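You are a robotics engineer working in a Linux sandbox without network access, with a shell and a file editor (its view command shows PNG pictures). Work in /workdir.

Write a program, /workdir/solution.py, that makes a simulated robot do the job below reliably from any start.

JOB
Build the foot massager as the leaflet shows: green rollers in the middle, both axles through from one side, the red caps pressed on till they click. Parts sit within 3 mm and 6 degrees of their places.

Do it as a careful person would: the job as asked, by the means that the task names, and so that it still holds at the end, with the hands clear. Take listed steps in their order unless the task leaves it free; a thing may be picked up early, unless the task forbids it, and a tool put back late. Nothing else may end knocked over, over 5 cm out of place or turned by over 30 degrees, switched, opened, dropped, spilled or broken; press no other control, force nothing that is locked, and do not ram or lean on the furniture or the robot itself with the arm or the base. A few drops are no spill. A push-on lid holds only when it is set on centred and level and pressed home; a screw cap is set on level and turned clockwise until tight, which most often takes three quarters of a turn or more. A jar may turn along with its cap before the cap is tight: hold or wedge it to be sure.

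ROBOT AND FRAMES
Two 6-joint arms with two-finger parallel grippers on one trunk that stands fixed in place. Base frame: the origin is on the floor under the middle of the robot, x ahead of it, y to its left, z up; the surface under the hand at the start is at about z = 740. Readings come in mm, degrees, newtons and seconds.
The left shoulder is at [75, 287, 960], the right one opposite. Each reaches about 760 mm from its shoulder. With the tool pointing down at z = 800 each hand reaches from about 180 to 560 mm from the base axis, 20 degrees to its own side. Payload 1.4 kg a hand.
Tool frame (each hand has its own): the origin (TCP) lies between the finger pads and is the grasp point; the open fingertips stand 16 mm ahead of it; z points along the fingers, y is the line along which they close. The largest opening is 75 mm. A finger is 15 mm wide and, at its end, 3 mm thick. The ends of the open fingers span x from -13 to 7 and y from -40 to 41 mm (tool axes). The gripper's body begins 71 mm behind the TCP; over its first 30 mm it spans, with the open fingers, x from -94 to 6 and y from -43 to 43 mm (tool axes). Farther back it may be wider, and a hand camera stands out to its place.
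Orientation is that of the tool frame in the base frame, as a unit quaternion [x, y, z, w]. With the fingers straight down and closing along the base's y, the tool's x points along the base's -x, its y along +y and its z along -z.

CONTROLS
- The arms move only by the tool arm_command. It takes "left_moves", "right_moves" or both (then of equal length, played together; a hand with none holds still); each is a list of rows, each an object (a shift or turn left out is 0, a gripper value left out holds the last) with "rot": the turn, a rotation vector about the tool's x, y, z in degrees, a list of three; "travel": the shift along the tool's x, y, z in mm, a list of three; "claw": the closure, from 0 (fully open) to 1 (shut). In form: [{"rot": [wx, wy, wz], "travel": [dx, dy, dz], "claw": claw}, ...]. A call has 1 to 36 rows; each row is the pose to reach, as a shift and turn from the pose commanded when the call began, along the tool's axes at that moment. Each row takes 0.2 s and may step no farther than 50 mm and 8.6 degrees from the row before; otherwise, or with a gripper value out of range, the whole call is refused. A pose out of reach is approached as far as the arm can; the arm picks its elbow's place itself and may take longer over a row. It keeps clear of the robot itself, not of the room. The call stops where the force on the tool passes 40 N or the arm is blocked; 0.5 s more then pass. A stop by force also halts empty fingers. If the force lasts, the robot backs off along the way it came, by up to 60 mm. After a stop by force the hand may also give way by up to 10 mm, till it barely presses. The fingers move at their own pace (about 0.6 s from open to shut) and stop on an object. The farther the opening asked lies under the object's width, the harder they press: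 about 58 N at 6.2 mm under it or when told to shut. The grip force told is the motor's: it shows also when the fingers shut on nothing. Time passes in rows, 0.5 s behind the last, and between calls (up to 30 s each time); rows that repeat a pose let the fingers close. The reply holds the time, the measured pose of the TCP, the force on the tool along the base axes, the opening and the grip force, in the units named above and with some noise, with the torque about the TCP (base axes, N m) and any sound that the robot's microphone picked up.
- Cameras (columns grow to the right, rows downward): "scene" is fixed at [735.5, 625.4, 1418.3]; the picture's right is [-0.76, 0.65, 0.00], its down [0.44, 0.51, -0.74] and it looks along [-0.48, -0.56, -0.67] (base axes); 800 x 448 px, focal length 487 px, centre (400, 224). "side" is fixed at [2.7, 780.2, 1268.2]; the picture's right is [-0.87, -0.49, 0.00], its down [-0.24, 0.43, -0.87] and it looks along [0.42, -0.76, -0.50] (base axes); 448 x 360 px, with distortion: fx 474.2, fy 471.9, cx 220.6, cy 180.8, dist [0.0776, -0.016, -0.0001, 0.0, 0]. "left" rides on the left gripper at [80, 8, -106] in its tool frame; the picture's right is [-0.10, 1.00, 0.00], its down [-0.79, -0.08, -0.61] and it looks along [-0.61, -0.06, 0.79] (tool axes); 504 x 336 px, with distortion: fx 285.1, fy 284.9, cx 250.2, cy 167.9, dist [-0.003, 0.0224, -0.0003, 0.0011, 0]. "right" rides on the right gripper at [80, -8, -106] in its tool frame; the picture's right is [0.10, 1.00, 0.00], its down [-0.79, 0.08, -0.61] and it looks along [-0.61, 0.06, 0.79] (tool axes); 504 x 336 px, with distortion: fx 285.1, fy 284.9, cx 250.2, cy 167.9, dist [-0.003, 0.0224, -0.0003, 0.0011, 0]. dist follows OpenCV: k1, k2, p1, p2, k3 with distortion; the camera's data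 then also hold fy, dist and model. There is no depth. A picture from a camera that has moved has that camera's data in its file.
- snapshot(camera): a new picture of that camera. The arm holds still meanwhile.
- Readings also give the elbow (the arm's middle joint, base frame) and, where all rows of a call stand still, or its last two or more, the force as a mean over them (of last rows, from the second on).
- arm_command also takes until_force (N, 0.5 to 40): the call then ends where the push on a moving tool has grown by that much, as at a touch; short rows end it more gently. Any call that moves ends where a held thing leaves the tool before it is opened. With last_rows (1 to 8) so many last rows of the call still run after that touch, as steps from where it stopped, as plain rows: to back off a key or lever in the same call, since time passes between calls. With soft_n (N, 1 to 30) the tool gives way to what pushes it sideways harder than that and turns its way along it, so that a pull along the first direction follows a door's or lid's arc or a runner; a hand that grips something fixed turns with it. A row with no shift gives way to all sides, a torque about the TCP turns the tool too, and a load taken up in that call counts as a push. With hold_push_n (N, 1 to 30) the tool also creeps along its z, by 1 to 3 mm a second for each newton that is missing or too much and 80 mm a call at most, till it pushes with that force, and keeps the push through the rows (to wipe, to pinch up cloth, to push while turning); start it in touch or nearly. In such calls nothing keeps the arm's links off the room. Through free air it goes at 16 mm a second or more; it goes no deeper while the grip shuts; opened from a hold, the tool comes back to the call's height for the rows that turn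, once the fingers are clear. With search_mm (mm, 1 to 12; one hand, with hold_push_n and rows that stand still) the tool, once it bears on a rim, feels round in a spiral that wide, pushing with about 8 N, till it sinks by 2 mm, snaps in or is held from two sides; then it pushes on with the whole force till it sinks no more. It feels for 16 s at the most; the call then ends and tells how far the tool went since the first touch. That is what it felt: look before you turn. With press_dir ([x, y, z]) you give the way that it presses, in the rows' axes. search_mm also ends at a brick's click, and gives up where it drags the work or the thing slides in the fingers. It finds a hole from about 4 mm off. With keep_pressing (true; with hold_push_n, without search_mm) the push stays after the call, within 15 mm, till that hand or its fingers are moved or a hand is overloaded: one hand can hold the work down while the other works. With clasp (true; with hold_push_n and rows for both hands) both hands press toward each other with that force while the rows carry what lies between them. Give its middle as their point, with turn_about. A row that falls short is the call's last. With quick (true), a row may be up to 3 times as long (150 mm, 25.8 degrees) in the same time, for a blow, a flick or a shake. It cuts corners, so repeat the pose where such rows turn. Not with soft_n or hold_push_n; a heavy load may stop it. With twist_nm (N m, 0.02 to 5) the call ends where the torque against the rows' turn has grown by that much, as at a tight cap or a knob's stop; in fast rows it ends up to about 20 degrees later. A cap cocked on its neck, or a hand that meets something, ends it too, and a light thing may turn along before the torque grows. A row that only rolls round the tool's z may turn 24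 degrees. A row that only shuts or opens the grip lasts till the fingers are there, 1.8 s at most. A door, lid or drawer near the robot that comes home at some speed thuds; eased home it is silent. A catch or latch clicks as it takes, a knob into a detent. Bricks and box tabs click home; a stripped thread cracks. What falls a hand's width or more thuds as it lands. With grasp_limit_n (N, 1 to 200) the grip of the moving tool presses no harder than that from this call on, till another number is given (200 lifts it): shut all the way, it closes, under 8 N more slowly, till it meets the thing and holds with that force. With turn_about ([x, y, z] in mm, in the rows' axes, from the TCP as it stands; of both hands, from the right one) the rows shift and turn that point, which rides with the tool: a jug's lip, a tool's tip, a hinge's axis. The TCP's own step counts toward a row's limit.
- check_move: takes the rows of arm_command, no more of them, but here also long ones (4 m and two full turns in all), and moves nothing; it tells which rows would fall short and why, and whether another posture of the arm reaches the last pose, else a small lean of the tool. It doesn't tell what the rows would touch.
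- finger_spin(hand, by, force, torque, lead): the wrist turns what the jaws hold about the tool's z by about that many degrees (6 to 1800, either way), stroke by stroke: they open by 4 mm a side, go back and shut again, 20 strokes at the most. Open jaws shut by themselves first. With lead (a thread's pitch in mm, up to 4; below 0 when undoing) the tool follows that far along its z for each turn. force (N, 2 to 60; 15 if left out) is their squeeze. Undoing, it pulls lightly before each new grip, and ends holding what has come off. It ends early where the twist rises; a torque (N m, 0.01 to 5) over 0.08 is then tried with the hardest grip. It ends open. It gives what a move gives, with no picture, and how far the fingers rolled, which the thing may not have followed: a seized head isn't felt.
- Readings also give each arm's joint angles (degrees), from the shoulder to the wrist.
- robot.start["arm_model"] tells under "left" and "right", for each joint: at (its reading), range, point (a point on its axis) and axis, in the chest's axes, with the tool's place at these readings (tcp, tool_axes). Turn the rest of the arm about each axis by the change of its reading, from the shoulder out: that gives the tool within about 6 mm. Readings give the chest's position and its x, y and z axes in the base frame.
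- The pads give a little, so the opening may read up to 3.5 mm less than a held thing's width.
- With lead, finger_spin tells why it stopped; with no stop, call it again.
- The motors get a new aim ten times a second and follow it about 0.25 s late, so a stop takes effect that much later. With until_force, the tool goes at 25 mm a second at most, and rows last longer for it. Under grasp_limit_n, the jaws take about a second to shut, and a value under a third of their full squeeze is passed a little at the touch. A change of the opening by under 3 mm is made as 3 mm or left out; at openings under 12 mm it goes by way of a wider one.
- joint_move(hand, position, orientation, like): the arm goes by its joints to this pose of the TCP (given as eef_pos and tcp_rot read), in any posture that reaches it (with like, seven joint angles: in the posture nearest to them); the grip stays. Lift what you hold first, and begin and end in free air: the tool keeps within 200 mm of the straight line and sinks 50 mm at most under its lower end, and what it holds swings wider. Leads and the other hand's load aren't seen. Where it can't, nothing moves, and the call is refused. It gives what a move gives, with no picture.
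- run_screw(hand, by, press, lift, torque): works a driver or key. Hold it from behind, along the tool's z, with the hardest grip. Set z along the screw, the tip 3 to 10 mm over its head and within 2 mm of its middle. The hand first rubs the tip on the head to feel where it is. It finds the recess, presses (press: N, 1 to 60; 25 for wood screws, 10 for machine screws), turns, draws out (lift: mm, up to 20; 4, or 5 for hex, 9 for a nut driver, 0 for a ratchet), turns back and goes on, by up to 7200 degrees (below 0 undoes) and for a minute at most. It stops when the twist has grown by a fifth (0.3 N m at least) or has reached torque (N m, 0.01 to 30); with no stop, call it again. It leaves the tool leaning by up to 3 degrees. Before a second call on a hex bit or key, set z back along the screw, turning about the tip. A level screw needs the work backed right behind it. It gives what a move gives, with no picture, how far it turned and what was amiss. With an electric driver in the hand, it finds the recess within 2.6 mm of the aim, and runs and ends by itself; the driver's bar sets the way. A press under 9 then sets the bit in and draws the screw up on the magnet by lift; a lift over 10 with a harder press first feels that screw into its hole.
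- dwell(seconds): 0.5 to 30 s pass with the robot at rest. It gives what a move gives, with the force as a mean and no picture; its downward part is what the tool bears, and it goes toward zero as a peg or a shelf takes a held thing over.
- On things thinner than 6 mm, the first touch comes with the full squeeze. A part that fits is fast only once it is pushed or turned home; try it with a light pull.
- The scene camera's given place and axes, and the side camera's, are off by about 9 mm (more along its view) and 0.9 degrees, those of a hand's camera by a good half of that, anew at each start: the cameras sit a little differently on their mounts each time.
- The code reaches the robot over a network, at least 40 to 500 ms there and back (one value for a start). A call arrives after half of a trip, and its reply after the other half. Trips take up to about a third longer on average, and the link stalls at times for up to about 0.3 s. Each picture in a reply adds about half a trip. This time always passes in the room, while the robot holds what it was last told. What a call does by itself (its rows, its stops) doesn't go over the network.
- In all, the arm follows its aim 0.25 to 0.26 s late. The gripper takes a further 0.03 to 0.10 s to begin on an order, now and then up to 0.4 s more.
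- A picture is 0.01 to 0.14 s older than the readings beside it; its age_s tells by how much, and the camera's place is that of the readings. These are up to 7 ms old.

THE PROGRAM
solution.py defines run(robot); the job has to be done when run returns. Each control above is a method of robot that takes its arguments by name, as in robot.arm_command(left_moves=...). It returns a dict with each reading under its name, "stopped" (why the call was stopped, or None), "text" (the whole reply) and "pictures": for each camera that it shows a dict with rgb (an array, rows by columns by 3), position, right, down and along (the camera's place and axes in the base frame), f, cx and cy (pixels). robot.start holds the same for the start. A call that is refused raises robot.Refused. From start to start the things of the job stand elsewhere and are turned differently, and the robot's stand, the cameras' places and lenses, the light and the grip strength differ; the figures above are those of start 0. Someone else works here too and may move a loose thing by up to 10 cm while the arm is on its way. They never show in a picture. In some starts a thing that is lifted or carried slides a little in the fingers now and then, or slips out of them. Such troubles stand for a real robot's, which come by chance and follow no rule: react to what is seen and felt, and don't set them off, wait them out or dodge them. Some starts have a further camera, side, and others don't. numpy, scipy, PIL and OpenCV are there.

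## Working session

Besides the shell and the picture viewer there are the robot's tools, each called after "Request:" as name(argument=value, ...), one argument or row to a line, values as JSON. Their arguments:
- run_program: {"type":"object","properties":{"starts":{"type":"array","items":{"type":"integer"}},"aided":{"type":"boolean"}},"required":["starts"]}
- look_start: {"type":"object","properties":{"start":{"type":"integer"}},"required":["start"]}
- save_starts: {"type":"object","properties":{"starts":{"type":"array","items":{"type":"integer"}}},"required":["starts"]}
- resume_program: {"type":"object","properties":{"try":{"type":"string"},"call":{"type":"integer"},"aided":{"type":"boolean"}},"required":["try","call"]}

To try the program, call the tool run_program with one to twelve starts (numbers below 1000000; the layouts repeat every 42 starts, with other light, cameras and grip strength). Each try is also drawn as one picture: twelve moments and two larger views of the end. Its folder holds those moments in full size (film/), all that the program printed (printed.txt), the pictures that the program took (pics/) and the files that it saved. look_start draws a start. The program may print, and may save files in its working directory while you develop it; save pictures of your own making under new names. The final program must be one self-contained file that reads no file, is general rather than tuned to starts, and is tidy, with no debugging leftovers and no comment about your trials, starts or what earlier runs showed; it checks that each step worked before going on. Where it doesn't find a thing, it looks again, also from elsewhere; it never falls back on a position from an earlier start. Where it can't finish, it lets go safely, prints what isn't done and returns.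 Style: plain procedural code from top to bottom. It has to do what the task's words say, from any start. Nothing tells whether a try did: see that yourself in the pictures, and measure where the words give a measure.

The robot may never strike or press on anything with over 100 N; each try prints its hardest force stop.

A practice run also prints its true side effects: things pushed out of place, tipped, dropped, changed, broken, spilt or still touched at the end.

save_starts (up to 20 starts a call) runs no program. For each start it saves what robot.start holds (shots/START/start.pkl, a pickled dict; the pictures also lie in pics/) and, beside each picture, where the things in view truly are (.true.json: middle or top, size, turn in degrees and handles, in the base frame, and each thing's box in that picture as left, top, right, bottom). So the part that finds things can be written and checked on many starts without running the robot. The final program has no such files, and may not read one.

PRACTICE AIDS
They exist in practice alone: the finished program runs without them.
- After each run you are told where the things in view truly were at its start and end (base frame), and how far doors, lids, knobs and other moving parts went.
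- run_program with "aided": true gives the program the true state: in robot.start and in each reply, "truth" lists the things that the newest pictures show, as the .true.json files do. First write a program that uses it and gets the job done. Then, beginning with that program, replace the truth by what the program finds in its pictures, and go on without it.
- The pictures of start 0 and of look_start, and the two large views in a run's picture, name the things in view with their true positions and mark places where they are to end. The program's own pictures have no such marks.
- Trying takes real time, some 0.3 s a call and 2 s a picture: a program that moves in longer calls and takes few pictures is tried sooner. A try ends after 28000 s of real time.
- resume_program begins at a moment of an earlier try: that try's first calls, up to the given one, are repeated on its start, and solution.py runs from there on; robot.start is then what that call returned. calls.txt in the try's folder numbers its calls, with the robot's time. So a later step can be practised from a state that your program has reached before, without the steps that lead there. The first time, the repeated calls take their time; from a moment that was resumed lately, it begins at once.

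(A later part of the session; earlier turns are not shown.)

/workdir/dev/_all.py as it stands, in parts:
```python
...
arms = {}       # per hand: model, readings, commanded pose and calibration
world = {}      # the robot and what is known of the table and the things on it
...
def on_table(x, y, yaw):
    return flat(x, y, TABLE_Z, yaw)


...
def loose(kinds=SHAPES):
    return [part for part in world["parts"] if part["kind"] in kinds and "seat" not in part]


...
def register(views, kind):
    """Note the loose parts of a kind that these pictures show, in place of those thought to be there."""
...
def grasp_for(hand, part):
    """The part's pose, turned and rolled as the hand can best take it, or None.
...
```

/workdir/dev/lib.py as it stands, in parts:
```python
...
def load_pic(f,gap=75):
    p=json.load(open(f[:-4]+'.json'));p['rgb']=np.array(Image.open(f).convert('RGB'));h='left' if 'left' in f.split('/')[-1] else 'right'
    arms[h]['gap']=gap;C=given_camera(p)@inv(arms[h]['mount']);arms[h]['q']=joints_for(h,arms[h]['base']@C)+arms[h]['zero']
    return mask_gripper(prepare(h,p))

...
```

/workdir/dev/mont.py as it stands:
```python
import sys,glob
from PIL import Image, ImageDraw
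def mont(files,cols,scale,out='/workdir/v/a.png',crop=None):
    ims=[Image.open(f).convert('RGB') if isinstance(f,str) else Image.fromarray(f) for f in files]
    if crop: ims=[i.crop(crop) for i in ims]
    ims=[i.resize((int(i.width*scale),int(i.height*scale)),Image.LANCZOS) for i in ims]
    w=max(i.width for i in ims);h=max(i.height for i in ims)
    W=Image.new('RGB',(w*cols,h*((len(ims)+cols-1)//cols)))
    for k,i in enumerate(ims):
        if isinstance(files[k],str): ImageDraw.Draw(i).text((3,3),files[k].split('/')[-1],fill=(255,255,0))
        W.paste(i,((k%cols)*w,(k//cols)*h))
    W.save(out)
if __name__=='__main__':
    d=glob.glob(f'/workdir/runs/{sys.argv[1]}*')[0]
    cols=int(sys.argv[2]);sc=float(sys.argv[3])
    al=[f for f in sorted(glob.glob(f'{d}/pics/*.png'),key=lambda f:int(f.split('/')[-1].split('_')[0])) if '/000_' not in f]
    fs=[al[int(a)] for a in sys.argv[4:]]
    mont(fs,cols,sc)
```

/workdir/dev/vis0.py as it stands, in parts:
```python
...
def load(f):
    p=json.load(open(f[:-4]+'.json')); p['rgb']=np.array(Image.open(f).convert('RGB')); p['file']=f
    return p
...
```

View /workdir/v/m182.png

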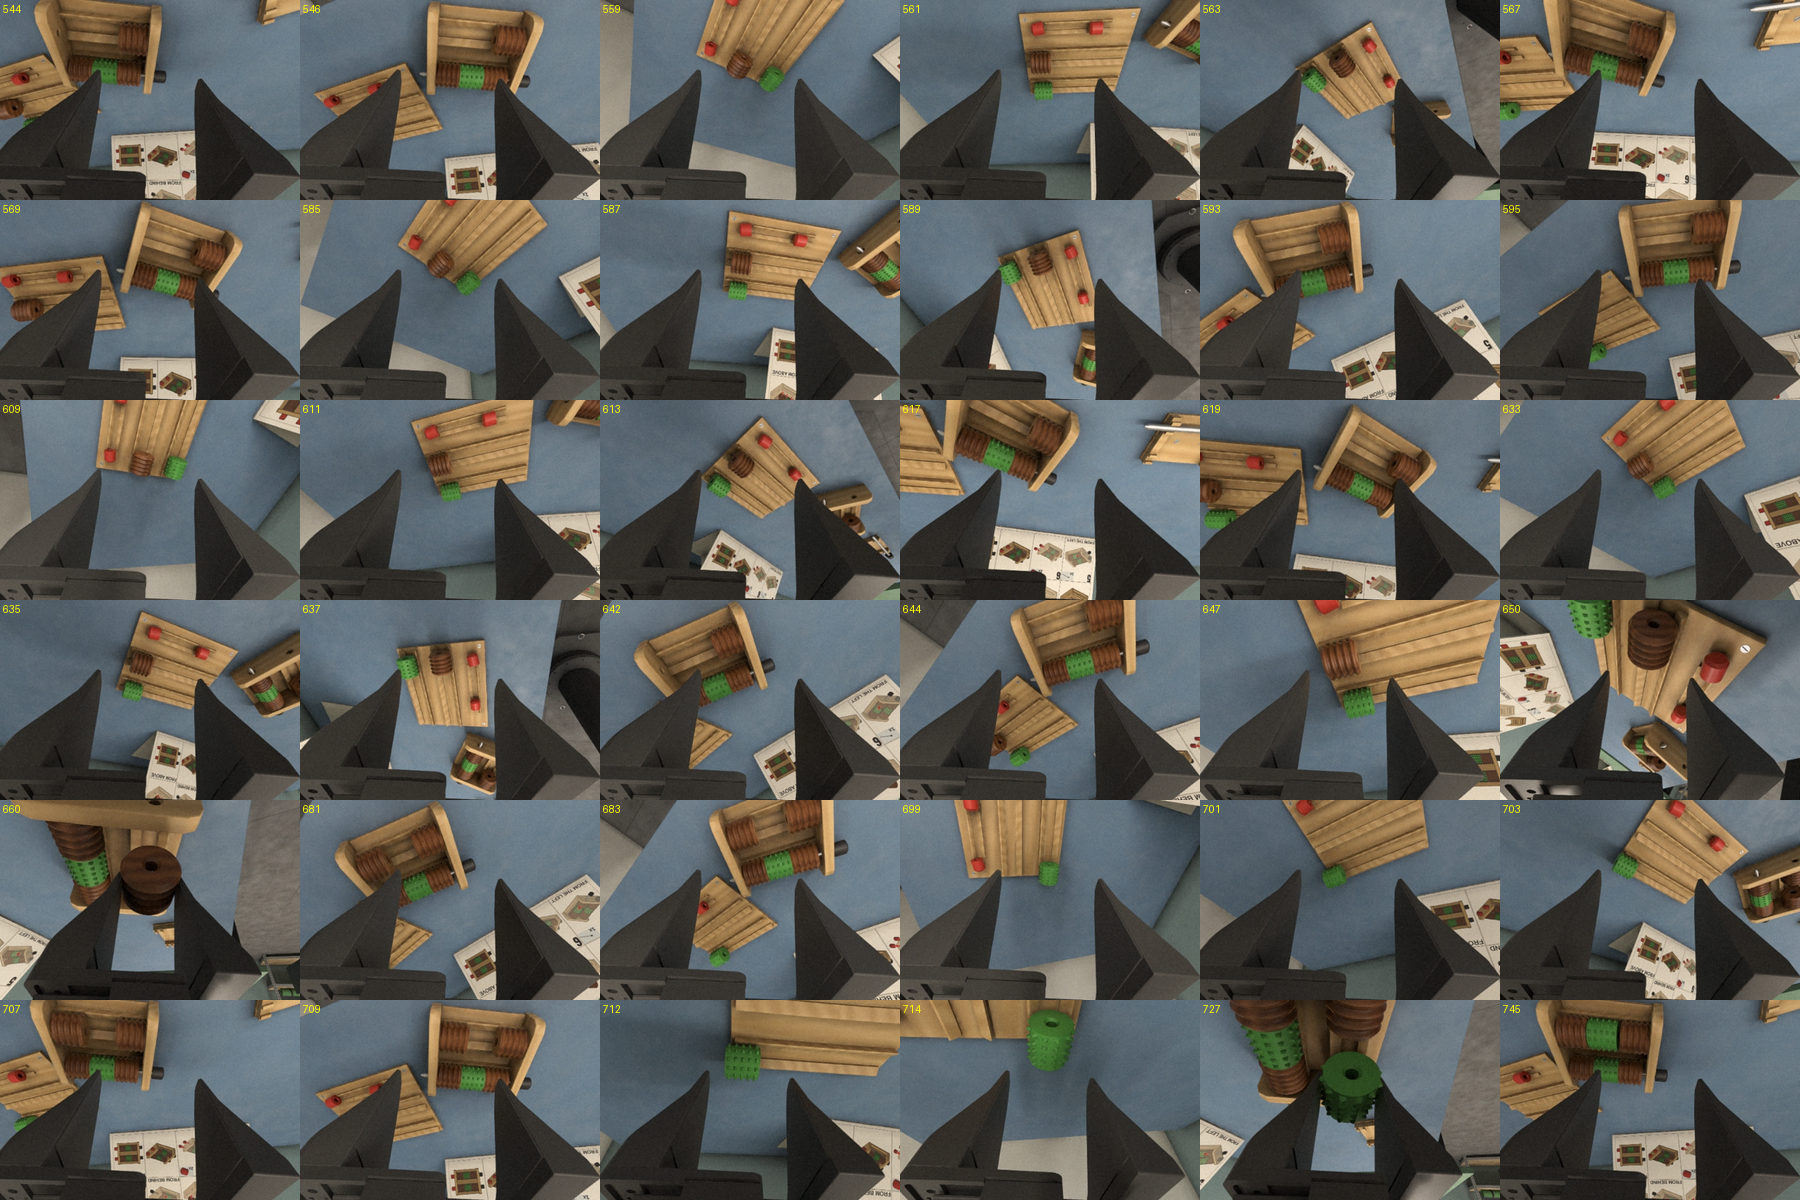

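```bash
cd /workdir && cat > /tmp/r5.py <<'E'
import sys; sys.path.insert(0,'/workdir/dev')
from lib import *
d='runs/050_start182/pics/'
for kind,ns in (('brown',(559,561,563)),('brown',(585,587,589)),('brown',(609,611,613)),('brown',(633,635,637)),('green',(699,701,703))):
    A,W=pickle.load(open('/tmp/r1.pkl','rb')); arms.update(A); world.update(W)
    world['frame']=on_table(470,-60,-110); world['parts']=[p for p in world['parts'] if p['kind']!=kind and (p['kind']=='cap' or p['kind']=='green' and p['place'][1,3]<-300 and p['place'][2,3]<780)]
    V=[load_pic(d+f'{n}_right.png') for n in ns]
    register(V,kind)
    print(ns,[(p['place'][:3,3],p['place'][:3,0],grasp_for('right',p) is not None) for p in loose([kind])])
E
python3 /tmp/r5.py
```

```text
[0 0s]    identify brown [ 508. -364.  769.] 3 135 0.99 3 [ 505.56 -365.02  769.97] [ 0.13 10.    0.08]
[0 0s]    identify brown [ 464. -104.  769.] 1 12 1.00 1 [ 457.67 -107.1   766.7 ] [-7.86  6.18  0.24]
(559, 561, 563) [(array([ 505.56, -365.02,  769.97]), array([0.01, 1.  , 0.  ]), True), (array([ 457.67, -107.1 ,  766.7 ]), array([-0.79,  0.62,  0.  ]), False)]
[0 0s]    identify brown [ 508. -364.  769.] 3 133 0.99 3 [ 505.81 -365.18  769.64] [-0.8   9.94  0.68]
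[0 0s]    identify brown [ 464. -104.  769.] 2 16 1.00 1 [ 456.77 -112.17  764.37] [4.81 8.76 0.  ]
(585, 587, 589) [(array([ 505.81, -365.18,  769.64]), array([-0.08,  1.  ,  0.  ]), True)]
[0 0s]    identify brown [ 508. -368.  769.] 3 132 0.99 3 [ 506.23 -367.36  769.22] [ 0.91  9.95 -0.44]
[0 0s]    identify brown [ 468. -112.  769.] 1 0 0.00 0 [ 468. -112.  769.] [10.  0.  0.]
(609, 611, 613) [(array([ 506.23, -367.36,  769.22]), array([0.09, 1.  , 0.  ]), True)]
[0 0s]    identify brown [ 508. -368.  769.] 3 132 0.99 3 [ 506.25 -368.04  769.18] [-0.12  9.98  0.58]
[0 0s]    identify brown [ 460. -100.  769.] 1 12 1.00 1 [ 453.03 -106.52  764.67] [ 9.04  4.27 -0.22]
(633, 635, 637) [(array([ 506.25, -368.04,  769.18]), array([-0.01,  1.  ,  0.  ]), True), (array([ 453.03, -106.52,  764.67]), array([0.9 , 0.43, 0.  ]), False)]
[0 0s]    identify green [ 584. -384.  769.] 3 132 1.00 3 [ 581.22 -384.62  768.98] [ 0.1  10.   -0.02]
(699, 701, 703) [(array([ 581.22, -384.62,  768.98]), array([0.01, 1.  , 0.  ]), True)]
```

```bash
cd /workdir && ls && cmp solution.py final_v2.py && wc -l src/*.py solution.py && cat src/e_motion.py
```

```text
build.py
dev
final_v1.py
final_v2.py
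lg
ls1
pics
runs
shots
solution.py
src
start0
tab.py
v
   227 src/a_geom.py
    80 src/b_shapes.py
   241 src/c_vision.py
    70 src/d_calibration.py
   269 src/e_motion.py
   167 src/f_survey.py
   172 src/g_parts.py
   249 src/h_frame.py
   311 src/i_handling.py
   374 src/j_steps.py
   139 src/k_main.py
  2252 solution.py
  4551 total
# ---------------------------------------------------------------- moving

FRICTION = np.array([0.43, 0.7, 0.5, 0.35, 0.38, 0.38])     # degrees by which a joint trails its command
STIFFNESS = np.array([1.3, 1.25, 1.25, 0.3, 0.3, 0.3])      # N m for each further degree
CLEAR_HEIGHT = TABLE_Z + 72                                 # above everything but the leaflet
ARM_MARGIN = 25
SLAB_FRONT, SLAB_TOP = 172, 875                             # of the slab that carries the arms


def command(aims, hold=0):
    """Play commanded joint angles, given per hand in lists of one length. False if cut short."""
    tracks = {hand: [arms[hand]["command"]] for hand in aims}
    for angles in zip(*aims.values()):
        legs = {hand: (tracks[hand][-1], forward(hand, q)) for hand, q in zip(aims, angles)}
        count = int(max(max(np.divide(gap_between(*leg), (45, 7))) for leg in legs.values())) + 1
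        for hand, leg in legs.items():
            tracks[hand] += [between(*leg, (i + 1) / count) for i in range(count)]
    tracks = {hand: track[1:] + track[-1:] * hold for hand, track in tracks.items()}
    while any(tracks.values()):
        steps = {hand: [to_step(inv(arms[hand]["command"]) @ goal) for goal in track[:36]]
                 for hand, track in tracks.items()}
        count = min(len(list(itertools.takewhile(lambda step: norm(step[3:]) < 120, each))) for each in steps.values())
        moves = {hand + "_moves": [dict(travel=step[:3].tolist(), rot=step[3:].tolist(), claw=arms[hand]["claw"])
                                   for step in each[:count]] for hand, each in steps.items()}
        reply = note(world["robot"].arm_command(**moves))
        halted = reply["stopped"] or "out of reach" in reply["text"]
        if halted: say("HALT", reply["stopped"], [l for l in reply["text"].split("\n") if "reach" in l])  #D
        for hand in aims:
            arm = arms[hand]
            arm["aim"] = arm["q"] + arm["droop"] if halted else aims[hand][-1]
            arm["command"] = forward(hand, arm["aim"]) if halted else tracks[hand][count - 1]
            tracks[hand] = tracks[hand][count:]
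        if halted:
            return False
    return True


def led(hand, path):
    """Commands for a path of joint angles, each joint led by its friction."""
    arm = arms[hand]
    aims, way, passed = [], np.zeros(6), arm["q"].copy()
    for q in path:
        moving = abs(q - passed) > 0.08
        way[moving] = np.sign(q - passed)[moving]
        passed[moving] = q[moving]
        aims.append(q + arm["droop"] + FRICTION * way)
    return aims


def follow(hand, path, touching=False):
    """Go along a path of joint angles, and learn from a free move how far each joint droops."""
    arm = arms[hand]
    before = arm["q"]
    done = command({hand: led(hand, path)}, hold=1)
    if done and not touching:
        short = path[-1] - arm["q"]
        arm["droop"] += 0.3 * np.clip(short, -1.5, 1.5) * (abs(arm["q"] - before) > 1)
    return done


def eased(count):
    share = np.arange(1, count + 1) / count
    return share * share * (3 - 2 * share)


def line(hand, q, goal, pace):
    """Joint angles along a straight line from q to a pose, about pace mm apart."""
    start = tool(hand, q)
    path = []
    for share in eased(int(max(np.divide(gap_between(start, goal), (pace, 4.5)))) + 2):
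        q = joints_for(hand, between(start, goal, share), q)
        if q is None:
            raise Mishap("a place is out of reach")
        path.append(q)
    return path


def move(hand, goal, pace=10, touching=False):
    return follow(hand, line(hand, arms[hand]["q"], goal, pace), touching)


def focus(points=((0, 0, 0),), loose=(0, 0, 0)):
    """Weights that turn a step of the tool into errors in mm: of these points, but little along `loose`."""
    slack = (np.eye(3) - 0.75 * np.outer(loose, loose)) / np.sqrt(len(points))
    rows = [slack @ np.hstack([np.eye(3), -cross_matrix(point) * RAD]) for point in points]
    return np.vstack(rows + [0.4 * np.eye(6)[3:]])


def miss(hand, goal, weights=focus()):
    return norm(weights @ to_step(inv(tool(hand)) @ goal))


def nudged(hand, goal, weights=focus()):
    """The command for a pose close by.

    A joint that goes on keeps the lead that it has needed so far. The elbow moves in jerks, so the
    other joints make small corrections without it.
    """
    arm = arms[hand]
    step = line(hand, arm["q"], goal, 50)[-1] - arm["q"]
    if abs(step[2]) < 0.5:
        now, axes, points = chain(hand, arm["q"] + arm["zero"])
        effect = weights @ np.kron(np.eye(2), now[:3, :3].T) @ jacobian(axes, points, now[:3, 3])
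        step = np.insert(np.linalg.lstsq(np.delete(effect, 2, 1), effect @ step, rcond=None)[0], 2, 0)
    way = np.sign(step) * (abs(step) > 0.04)
    lead = arm["aim"] - arm["droop"] - arm["q"]
    lead = np.where(way == 0, np.clip(lead, -0.3 * FRICTION, 0.3 * FRICTION),
                    way * np.clip(way * lead, 0.7 * FRICTION, 1.3 * FRICTION + 0.1))
    return arm["q"] + step + arm["droop"] + lead


def nudge(hand, goal, weights=focus()):
    return command({hand: [nudged(hand, goal, weights)]}, hold=1)


def settle(hand, goal, tolerance=1.0, weights=focus(), tries=8):
    """Correct what friction has left of a move, and tell whether the hand has come near enough."""
    errors = [miss(hand, goal, weights)]  #D
    for _ in range(tries):
        if miss(hand, goal, weights) < tolerance or not nudge(hand, goal, weights):
            break
        errors += [miss(hand, goal, weights)]  #D
    say("   settle", hand, np.array(errors))  #D
    return miss(hand, goal, weights) < tolerance


def creep(hand, goal, step=8, lag=4, weights=focus()):
    """Go straight to a pose in short, corrected steps. False if something holds the hand up by lag mm."""
    start = tool(hand)
    count = int(gap_between(start, goal)[0] / step) + 1
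    for i in range(count):
        place = between(start, goal, (i + 1) / count)
        if not nudge(hand, place, weights) or not settle(hand, place, lag, weights, 2):
            say("creep held up", i, count, tool(hand)[:3, 3] - place[:3, 3])  #D
            return False
    return True


def set_gap(hand, gap):
    arm = arms[hand]
    arm["claw"] = float(1 - gap / 75)
    note(world["robot"].arm_command(**{hand + "_moves": [dict(claw=arm["claw"])]}))


def swept(hand, gap=75):
    """Points on the hand and on what it holds, in the tool's frame."""
    held = arms[hand]["held"]
    if held is None:
        return hand_points(gap)
    return np.vstack([hand_points(gap)] + [apply(held["grip"], corners[::3]) for corners, _ in held["shape"]["solids"]])


def in_the_open(points):
    """Whether these points keep off the robot's slab and shoulders, and off the leaflet."""
    slab = (points[:, 0] < SLAB_FRONT) & (points[:, 2] < SLAB_TOP)
    shoulders = [norm(points - arms[hand]["points"][0] - (0, 0, 40), axis=1) < 72 for hand in HANDS]
    return not (slab.any() or np.any(shoulders)) and clear_of_leaflet(points)


def aloft(points, height=CLEAR_HEIGHT):
    return points[:, 2].min() >= height and in_the_open(points)


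def apart(hand, q, other=None):
    """The distance between the arms with this one at the joint angles q."""
    clouds = []
    for each, angles in ((hand, q), (OTHER[hand], arms[OTHER[hand]]["q"] if other is None else other)):
        now, _, joints = chain(each, angles + arms[each]["zero"], arms[each]["base"])
        bones = np.linspace(joints[2:5], [joints[3], joints[4], apply(now, (0, 0, -100))], 6).reshape(-1, 3)
        points = apply(now, swept(each))
        clouds.append(np.vstack([np.insert(bones, 3, 35, axis=1), np.insert(points, 3, 0, axis=1)]))
    first, second = clouds[0][:, None], clouds[1]
    return (norm(first[..., :3] - second[:, :3], axis=2) - first[..., 3] - second[:, 3]).min()


def raised(hand, place):
    """The pose above this one at which the hand is clear of the things on the table."""
    return shift(z=max(0.0, CLEAR_HEIGHT + 6 - apply(place, swept(hand))[:, 2].min())) @ place


def way_up(hand):
    """Joint angles that lift the hand clear, and toward its shoulder if it cannot go straight up."""
    up = raised(hand, tool(hand))
    inward = turn(z=bearing(hand, up[:3, 3]))[:3, 0]
    for back in (0, 15, 40):
        with contextlib.suppress(Mishap):
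            return line(hand, arms[hand]["q"], shift(*-back * inward) @ up, 12)
    raise Mishap("the " + hand + " hand cannot rise")


def swing(hand, start, end):
    """Joint angles from start to end, the shoulder drawn back on the way as far as needed, or None."""
    points = swept(hand)
    shares = eased(int(max(abs(end - start).max() / 5, gap_between(tool(hand, start), tool(hand, end))[0] / 30)) + 2)
    floor = min(CLEAR_HEIGHT, *(apply(tool(hand, q), points)[:, 2].min() for q in (start, end))) - 6
    margin = min(ARM_MARGIN, apart(hand, start) - 5)
    for back in range(0, 41, 5):
        path = [start + (end - start) * share - np.eye(6)[1] * back * np.sin(np.pi * share) for share in shares]
        if all(aloft(apply(tool(hand, q), points), floor) and apart(hand, q) > margin for q in path[1:-1]):
            return path
    return None


def route(hand, goal):
    """Joint angles that lead up, across and down to a pose, or None."""
    path, over = [arms[hand]["q"]], raised(hand, goal)
    if gap_between(raised(hand, tool(hand)), tool(hand))[0] > 8:
        path += way_up(hand)
    end = joints_for(hand, over)
    across = swing(hand, path[-1], end) if end is not None and apart(hand, end) > ARM_MARGIN else None
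    if across is None:
        return None
    return path[1:] + across + (line(hand, end, goal, 12) if over[2, 3] > goal[2, 3] else [])


def travel(hand, goal):
    path = route(hand, goal)
    if path is None:
        raise Mishap("there is no free way for the " + hand + " hand")
    arms[hand]["parked"] = False
    if not follow(hand, path):
        raise Mishap("the " + hand + " hand was stopped on its way")


def park(hand):
    """Take a hand out of the other's way, turned as what it holds allows."""
    if arms[hand]["parked"]:
        return
    for x, y, z, heading in ((270, 330, 920, 0), (320, 400, 940, 90), (300, 380, 980, 45), (270, 330, 1000, 0)):
        place = shift(x, SIDE[hand] * y, z) @ downward(SIDE[hand] * heading)
        if in_the_open(apply(place, swept(hand))) and route(hand, place):
            break
    travel(hand, place)
    arms[hand]["parked"] = True


def bearing(hand, point):
    """The direction from a hand's shoulder to a point."""
    way = np.asarray(point)[:2] - arms[hand]["points"][0, :2]
    return np.arctan2(way[1], way[0]) / RAD


DETOURS = sorted(itertools.product((0, 20, -20, 45, -45), (0, 12, -12, 24, -24, 36), (0, 15, -15, 30, -30),
                                   (1, 0.85, 1.17)),
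                 key=lambda d: np.square([d[0] / 15, d[1] / 12, d[2] / 12, (1 - d[3]) * 10]).sum())


def look(hand, target, heading, tilt, distance, off_axis=25, spare=()):
    """A picture of a point, seen at tilt from above toward heading or as nearly so as the arm can.

    The point is seen off_axis degrees from the fingers' direction; under 35 they cannot hide it.
    spare lists joint angles of the other arm for which room is to be left. A step that is tried
    again looks from a little elsewhere.
    """
    heading += (0, 12, -12, 24, -24)[world["failures"] % 5]
    ray = np.array([-np.sin(off_axis * RAD), 0, np.cos(off_axis * RAD)])
    points = swept(hand)
    for swerve, tip, lean, scale in DETOURS:
        place = (shift(*target) @ downward(heading + swerve, tilt + tip - off_axis, lean)
                 @ shift(*-(mount(hand)[:3, 3] + ray * distance * scale)))
        in_front = (place @ mount(hand))[0, 3] > SLAB_FRONT - 25
        path = route(hand, place) if in_front and aloft(apply(place, points)) else None
        if path and all(apart(hand, path[-1], q) > ARM_MARGIN + 8 for q in (None, *spare)):
            say("   look", hand, swerve, tip, lean, scale)  #D
            travel(hand, place)
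            return snap(hand)
    return None
```

```bash
cd /workdir && cat src/a_geom.py src/b_shapes.py
```

```text
"""Assemble the foot massager with two soft arms, guided by the hand cameras.

Lengths are in mm and angles in degrees. Poses are 4x4 matrices in the base frame, and
every part has its axis along its own x.
"""
import contextlib
import itertools
import re

import cv2
import numpy as np
from numpy.linalg import inv, norm
from scipy import ndimage
from scipy.spatial import ConvexHull, cKDTree
from scipy.spatial.transform import Rotation

HANDS = ("left", "right")
SIDE = {"left": 1, "right": -1}
OTHER = {"left": "right", "right": "left"}
JOINTS = [0, 1, 3, 4, 5, 6]
RAD = np.pi / 180

arms = {}       # per hand: model, readings, commanded pose and calibration
world = {}      # the robot and what is known of the table and the things on it


class Mishap(Exception):
    """A step went wrong."""


# ---------------------------------------------------------------- poses

def pose(rotation=np.eye(3), position=(0, 0, 0)):
    m = np.eye(4)
    m[:3, :3] = rotation
    m[:3, 3] = position
    return m


def shift(x=0.0, y=0.0, z=0.0):
    return pose(position=(x, y, z))


def turn(x=0.0, y=0.0, z=0.0):
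    return pose(cv2.Rodrigues(np.array([x, y, z], float) * RAD)[0])


def to_pose(step):
    """Pose from a shift and a rotation vector."""
    return pose(turn(*step[3:])[:3, :3], step[:3])


def to_step(m):
    return np.r_[m[:3, 3], Rotation.from_matrix(m[:3, :3]).as_rotvec(degrees=True)]


def apply(m, points):
    return np.asarray(points, float) @ m[:3, :3].T + m[:3, 3]


def apply_each(poses, points):
    return points @ poses[:, :3, :3].transpose(0, 2, 1) + poses[:, None, :3, 3]


def flat(x, y, z, yaw):
    return shift(x, y, z) @ turn(z=yaw)


def yaw_of(m):
    return np.arctan2(m[1, 0], m[0, 0]) / RAD


def wrap(angle, period=360):
    return (angle + period / 2) % period - period / 2


def between(a, b, share):
    step = to_step(inv(a) @ b)
    return a @ to_pose(step * share)


def gap_between(a, b):
    """Distance and angle from one pose to another."""
    step = to_step(inv(a) @ b)
    return norm(step[:3]), norm(step[3:])


def close(a, b, distance, angle):
    return max(np.divide(gap_between(a, b), (distance, angle))) <= 1


def level(m):
    """The pose turned about its own x until its y is horizontal and its z points up."""
    across = np.cross((0, 0, 1), m[:3, 0])
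    if norm(across) < 0.1:
        return m
    across /= norm(across)
    return pose(np.column_stack([m[:3, 0], across, np.cross(m[:3, 0], across)]), m[:3, 3])


def downward(heading=0.0, pitch=0.0, lean=0.0):
    """Fingers down, camera looking along heading; pitch tips the fingers that way."""
    return turn(z=heading) @ turn(x=lean) @ turn(y=-pitch) @ turn(y=180)


# ---------------------------------------------------------------- kinematics

BACKLASH = 0.16     # of the first joint, either way


def cross_matrix(v):
    return np.array([[0, -v[2], v[1]], [v[2], 0, -v[0]], [-v[1], v[0], 0]])


def set_up_arm(hand, start):
    model = start["arm_model"][hand]
    chest = np.array(start["chest position"], float)
    axes = np.array(model["axis"], float)[JOINTS]
    axes /= norm(axes, axis=1, keepdims=True)
    points = np.array(model["point"], float)[JOINTS] + chest
    twists = np.zeros((6, 4, 4))
    for twist, axis, point in zip(twists, axes, points):
        twist[:3, :3] = cross_matrix(axis)
        twist[:3, 3] = np.cross(point, axis)
    home = pose(Rotation.from_matrix(np.array(model["tool_axes"]).T).as_matrix(),
                np.array(model["tcp"]) + chest)
    arms[hand] = dict(axes=axes, points=points, twists=twists, squares=twists @ twists, home=home,
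                      at=np.array(model["at"], float)[JOINTS],
                      limits=np.array(model["range"], float)[JOINTS],
                      mount=inv(home) @ given_camera(start["pictures"][hand]), command=home,
                      zero=np.zeros(6), mount_error=np.zeros(6), base_error=np.zeros(6), base=np.eye(4),
                      droop=np.zeros(6), play=np.zeros(6), claw=0.0, held=None, parked=False)
    arms[hand].update(q=arms[hand]["at"].copy(), aim=arms[hand]["at"].copy())


def given_camera(picture):
    axes = np.array([picture["right"], picture["down"], picture["along"]], float).T
    return pose(Rotation.from_matrix(axes).as_matrix(), picture["position"])


def chain(hand, q, base=np.eye(4)):
    """Tool pose at the joint angles q, with each joint's axis and a point on it."""
    arm = arms[hand]
    angle = ((q - arm["at"]) * RAD)[:, None, None]
    links = np.eye(4) + np.sin(angle) * arm["twists"] + (1 - np.cos(angle)) * arm["squares"]
    links[0] = base @ links[0]
    for i in range(1, 6):
        links[i] = links[i - 1] @ links[i]
    axes = np.einsum("nij,nj->ni", links[:, :3, :3], arm["axes"])
    points = np.einsum("nij,nj->ni", links[:, :3, :3], arm["points"]) + links[:, :3, 3]
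    return links[5] @ arm["home"], axes, points


def forward(hand, q):
    return chain(hand, q)[0]


def jacobian(axes, points, at):
    """Shift of the point `at` and turn, per degree of each joint."""
    return np.vstack([np.cross(axes, at - points).T * RAD, axes.T])


def inverse(hand, goal, seed):
    """Joint angles near seed that give the pose, or None."""
    q = np.array(seed, float)
    for _ in range(25):
        now, axes, points = chain(hand, q)
        error = np.r_[goal[:3, 3] - now[:3, 3],
                      cv2.Rodrigues(goal[:3, :3] @ now[:3, :3].T)[0].ravel() / RAD]
        if abs(error).max() < 0.01:
            return q
        step = np.linalg.lstsq(jacobian(axes, points, now[:3, 3]), error, rcond=1e-5)[0]
        q += step / max(1, abs(step).max() / 25)
    return None


def joints_for(hand, goal, seed=None):
    """Joint readings at which the tool truly has this pose, or None if out of reach.

    A pose that is planned afresh, without a seed, has to leave room for corrections.
    """
    arm = arms[hand]
    goal = inv(arm["base"]) @ goal
    room, elbow = (2.5, 40) if seed is None else (0.5, 20)
    if seed is None:
        way = goal[:3, 3] - arm["points"][0]
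        swing = np.arctan2(way[1], way[0]) / RAD
        heading = np.arctan2(-goal[0, 1], goal[1, 1]) / RAD
        seed = np.array([swing * arm["axes"][0, 2], 35, 90, 55, 90,
                         wrap(heading - swing) * np.sign(arm["axes"][5, 2])])
    q = inverse(hand, goal, seed + arm["zero"])
    if q is None or joint_room(hand, q - arm["zero"], elbow) < room:
        return None
    return q - arm["zero"]


def joint_room(hand, q, elbow=40):
    """Degrees to the nearest joint stop, or to this angle of a nearly stretched elbow."""
    limits = arms[hand]["limits"]
    return min((q - limits[:, 0]).min(), (limits[:, 1] - q).min(), q[2] - elbow)


def tool(hand, q=None):
    """Where the tool truly is."""
    arm = arms[hand]
    return arm["base"] @ forward(hand, (arm["q"] if q is None else q) + arm["zero"])


def mount(hand):
    return arms[hand]["mount"] @ to_pose(arms[hand]["mount_error"])


def note(reply):
    """Keep the readings of a reply."""
    for hand in HANDS:
        arm = arms[hand]
        q = np.array(reply[hand + "_joint angles"], float)[JOINTS]
        now, axes, points = chain(hand, q)
        q += np.linalg.pinv(jacobian(axes, points, now[:3, 3])[:3]) @ (reply[hand + "_eef_pos"] - now[:3, 3])
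        arm["play"][0] = np.clip(arm["q"][0] - q[0], -BACKLASH, BACKLASH)
        arm["q"] = q + arm["play"]
        arm["gap"] = reply[hand + "_finger_gap"]
    for heard in re.findall("heard:.*", reply.get("text", "")):
        world["sounds"] += re.findall("snap|click|pop", heard)
    return reply


# ---------------------------------------------------------------- shapes

DARK, TABLE, GREY, WOOD, BROWN, RED, GREEN = range(7)

TABLE_Z = 740.0
CHEEK_IN, CHEEK_OUT = 62.0, 76.0                     # the frame, from its middle on the table
ROW, BORE = 33.0, 35.0                               # where the axles lie, sideways and upward
ROLLER_RADIUS, ROLLER_LENGTH = 22.0, 39.0
KNOB = 11.0                                          # radius of a cap and of an axle's head
CAP_LENGTH = 21.0
HEAD_LENGTH, SHAFT_LENGTH = 20.0, 168.0              # an axle's origin is under its head


def solid(points):
    """A convex body as its corners and its face planes."""
    hull = ConvexHull(np.array(points, float))
    return hull.points[hull.vertices], np.unique(hull.equations.round(4), axis=0)


def box(xs, ys, zs):
    return solid(list(itertools.product(xs, ys, zs)))


def lathe(*profile):
    """A convex body turned about x from pairs of x and radius."""
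    angles = np.arange(0, 360, 15) * RAD
    return solid([(x, r * np.cos(a), r * np.sin(a)) for x, r in profile for a in angles])


def cheek(side):
    profile = ((68.6, 3.0), (68.6, 39.8), (65.1, 47.9), (55.7, 52.7))
    ball = [1.3 * np.array(way) / norm(way) for way in itertools.product((-1, 0, 1), repeat=3) if any(way)]
    return solid([np.array([side * x, s * y, z]) + way for x in (CHEEK_IN + 1.3, CHEEK_OUT - 1.3)
                  for y, z in profile for s in (1, -1) for way in ball])


def make_shape(solids, inside, outside, rough):
    """Convex bodies with the colours within and around them and the scatter of their edges in pixels."""
    return dict(solids=solids, inside=inside, outside=outside, rough=rough)


FLOOR = box((-CHEEK_IN, CHEEK_IN), (-68.2, 68.2), (3.8, 7.4))
SLATS = solid([(x, s * y, z) for x in (-CHEEK_IN, CHEEK_IN) for s in (1, -1) for y, z in ((52, 21.4), (55, 17))])
FRAME = make_shape([cheek(1), cheek(-1), FLOOR, SLATS], [WOOD], [TABLE], 0.4)
CHEEKS = dict(FRAME, solids=FRAME["solids"][:2])

FINGER_WAIST = [(5.4, 7.5, -11.5), (5.4, 1.2, -11.5), (-42.2, 1.7, -24.5)]
FINGER = [solid(FINGER_WAIST + [(-7.0, -0.2, 14.2), (4.2, 0.3, 16.5), (5.2, 2.7, 16.0)]),
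          solid(FINGER_WAIST + [(5.7, 22.2, -47.3), (7, 24, -67), (5.5, 2.5, -67), (-80, 4, -67)])]
PALM = make_shape([box((-94, 7), (-62, 62), (-130, -63))], [], [], 0)

SHAPES = {
    "brown": make_shape([lathe((-19.4, 19), (-16, 20.6), (16, 20.6), (19.4, 19))],
                        [BROWN], [TABLE, GREY, WOOD, RED, GREEN], 1.2),
    "green": make_shape([lathe((-19.4, 19.8), (-15, 20.5), (15, 20.5), (19.4, 19.8))],
                        [GREEN], [TABLE, GREY, WOOD, BROWN, RED], 1.0),
    "cap": make_shape([lathe((-10.2, 8.2), (-7.7, 10.7), (10.2, 10.7))], [RED], [TABLE, GREY, WOOD, BROWN, GREEN], 0.5),
    "axle": make_shape([lathe((-HEAD_LENGTH, 8.2), (-17.5, 10.7), (0, 10.7)),
                        lathe((0, 3.4), (SHAFT_LENGTH - 7, 3.4), (SHAFT_LENGTH, 1.3))],
                       [GREY, DARK], [TABLE, WOOD, BROWN, RED, GREEN], 0.9)}


def fingers(gap):
    """Both fingers at an opening, in the tool's frame."""
    solids = [solid((corners + [0, gap / 2, 0]) * [1, s, 1]) for corners, _ in FINGER for s in (1, -1)]
    return make_shape(solids, [GREY, DARK], [TABLE, WOOD, BROWN, RED, GREEN], 0.4)


def hand_points(gap):
    """Points on the fingers, the palm and the camera, in the tool's frame."""
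    points = []
    for z in (16, 12, 6, 0, -7, -14, -22, -32, -44, -56):
        slant = np.interp(z, [-67, -24.5, 14.2, 16], [-80, -42, -7, -3])
        thick = np.interp(z, [-67, -47, -11.5, 16], [24, 22, 7.5, 3])
        points += [(x, s * (gap / 2 + y), z) for x in np.linspace(slant, 5.5, 5) for y in (0, thick) for s in (1, -1)]
    points += itertools.product((-94, -44, 7), (-62, 0, 62), (-63, -130))
    points += itertools.product((65, 108), (-32, 32), (-135, -90))
    return np.array(points, float)
```

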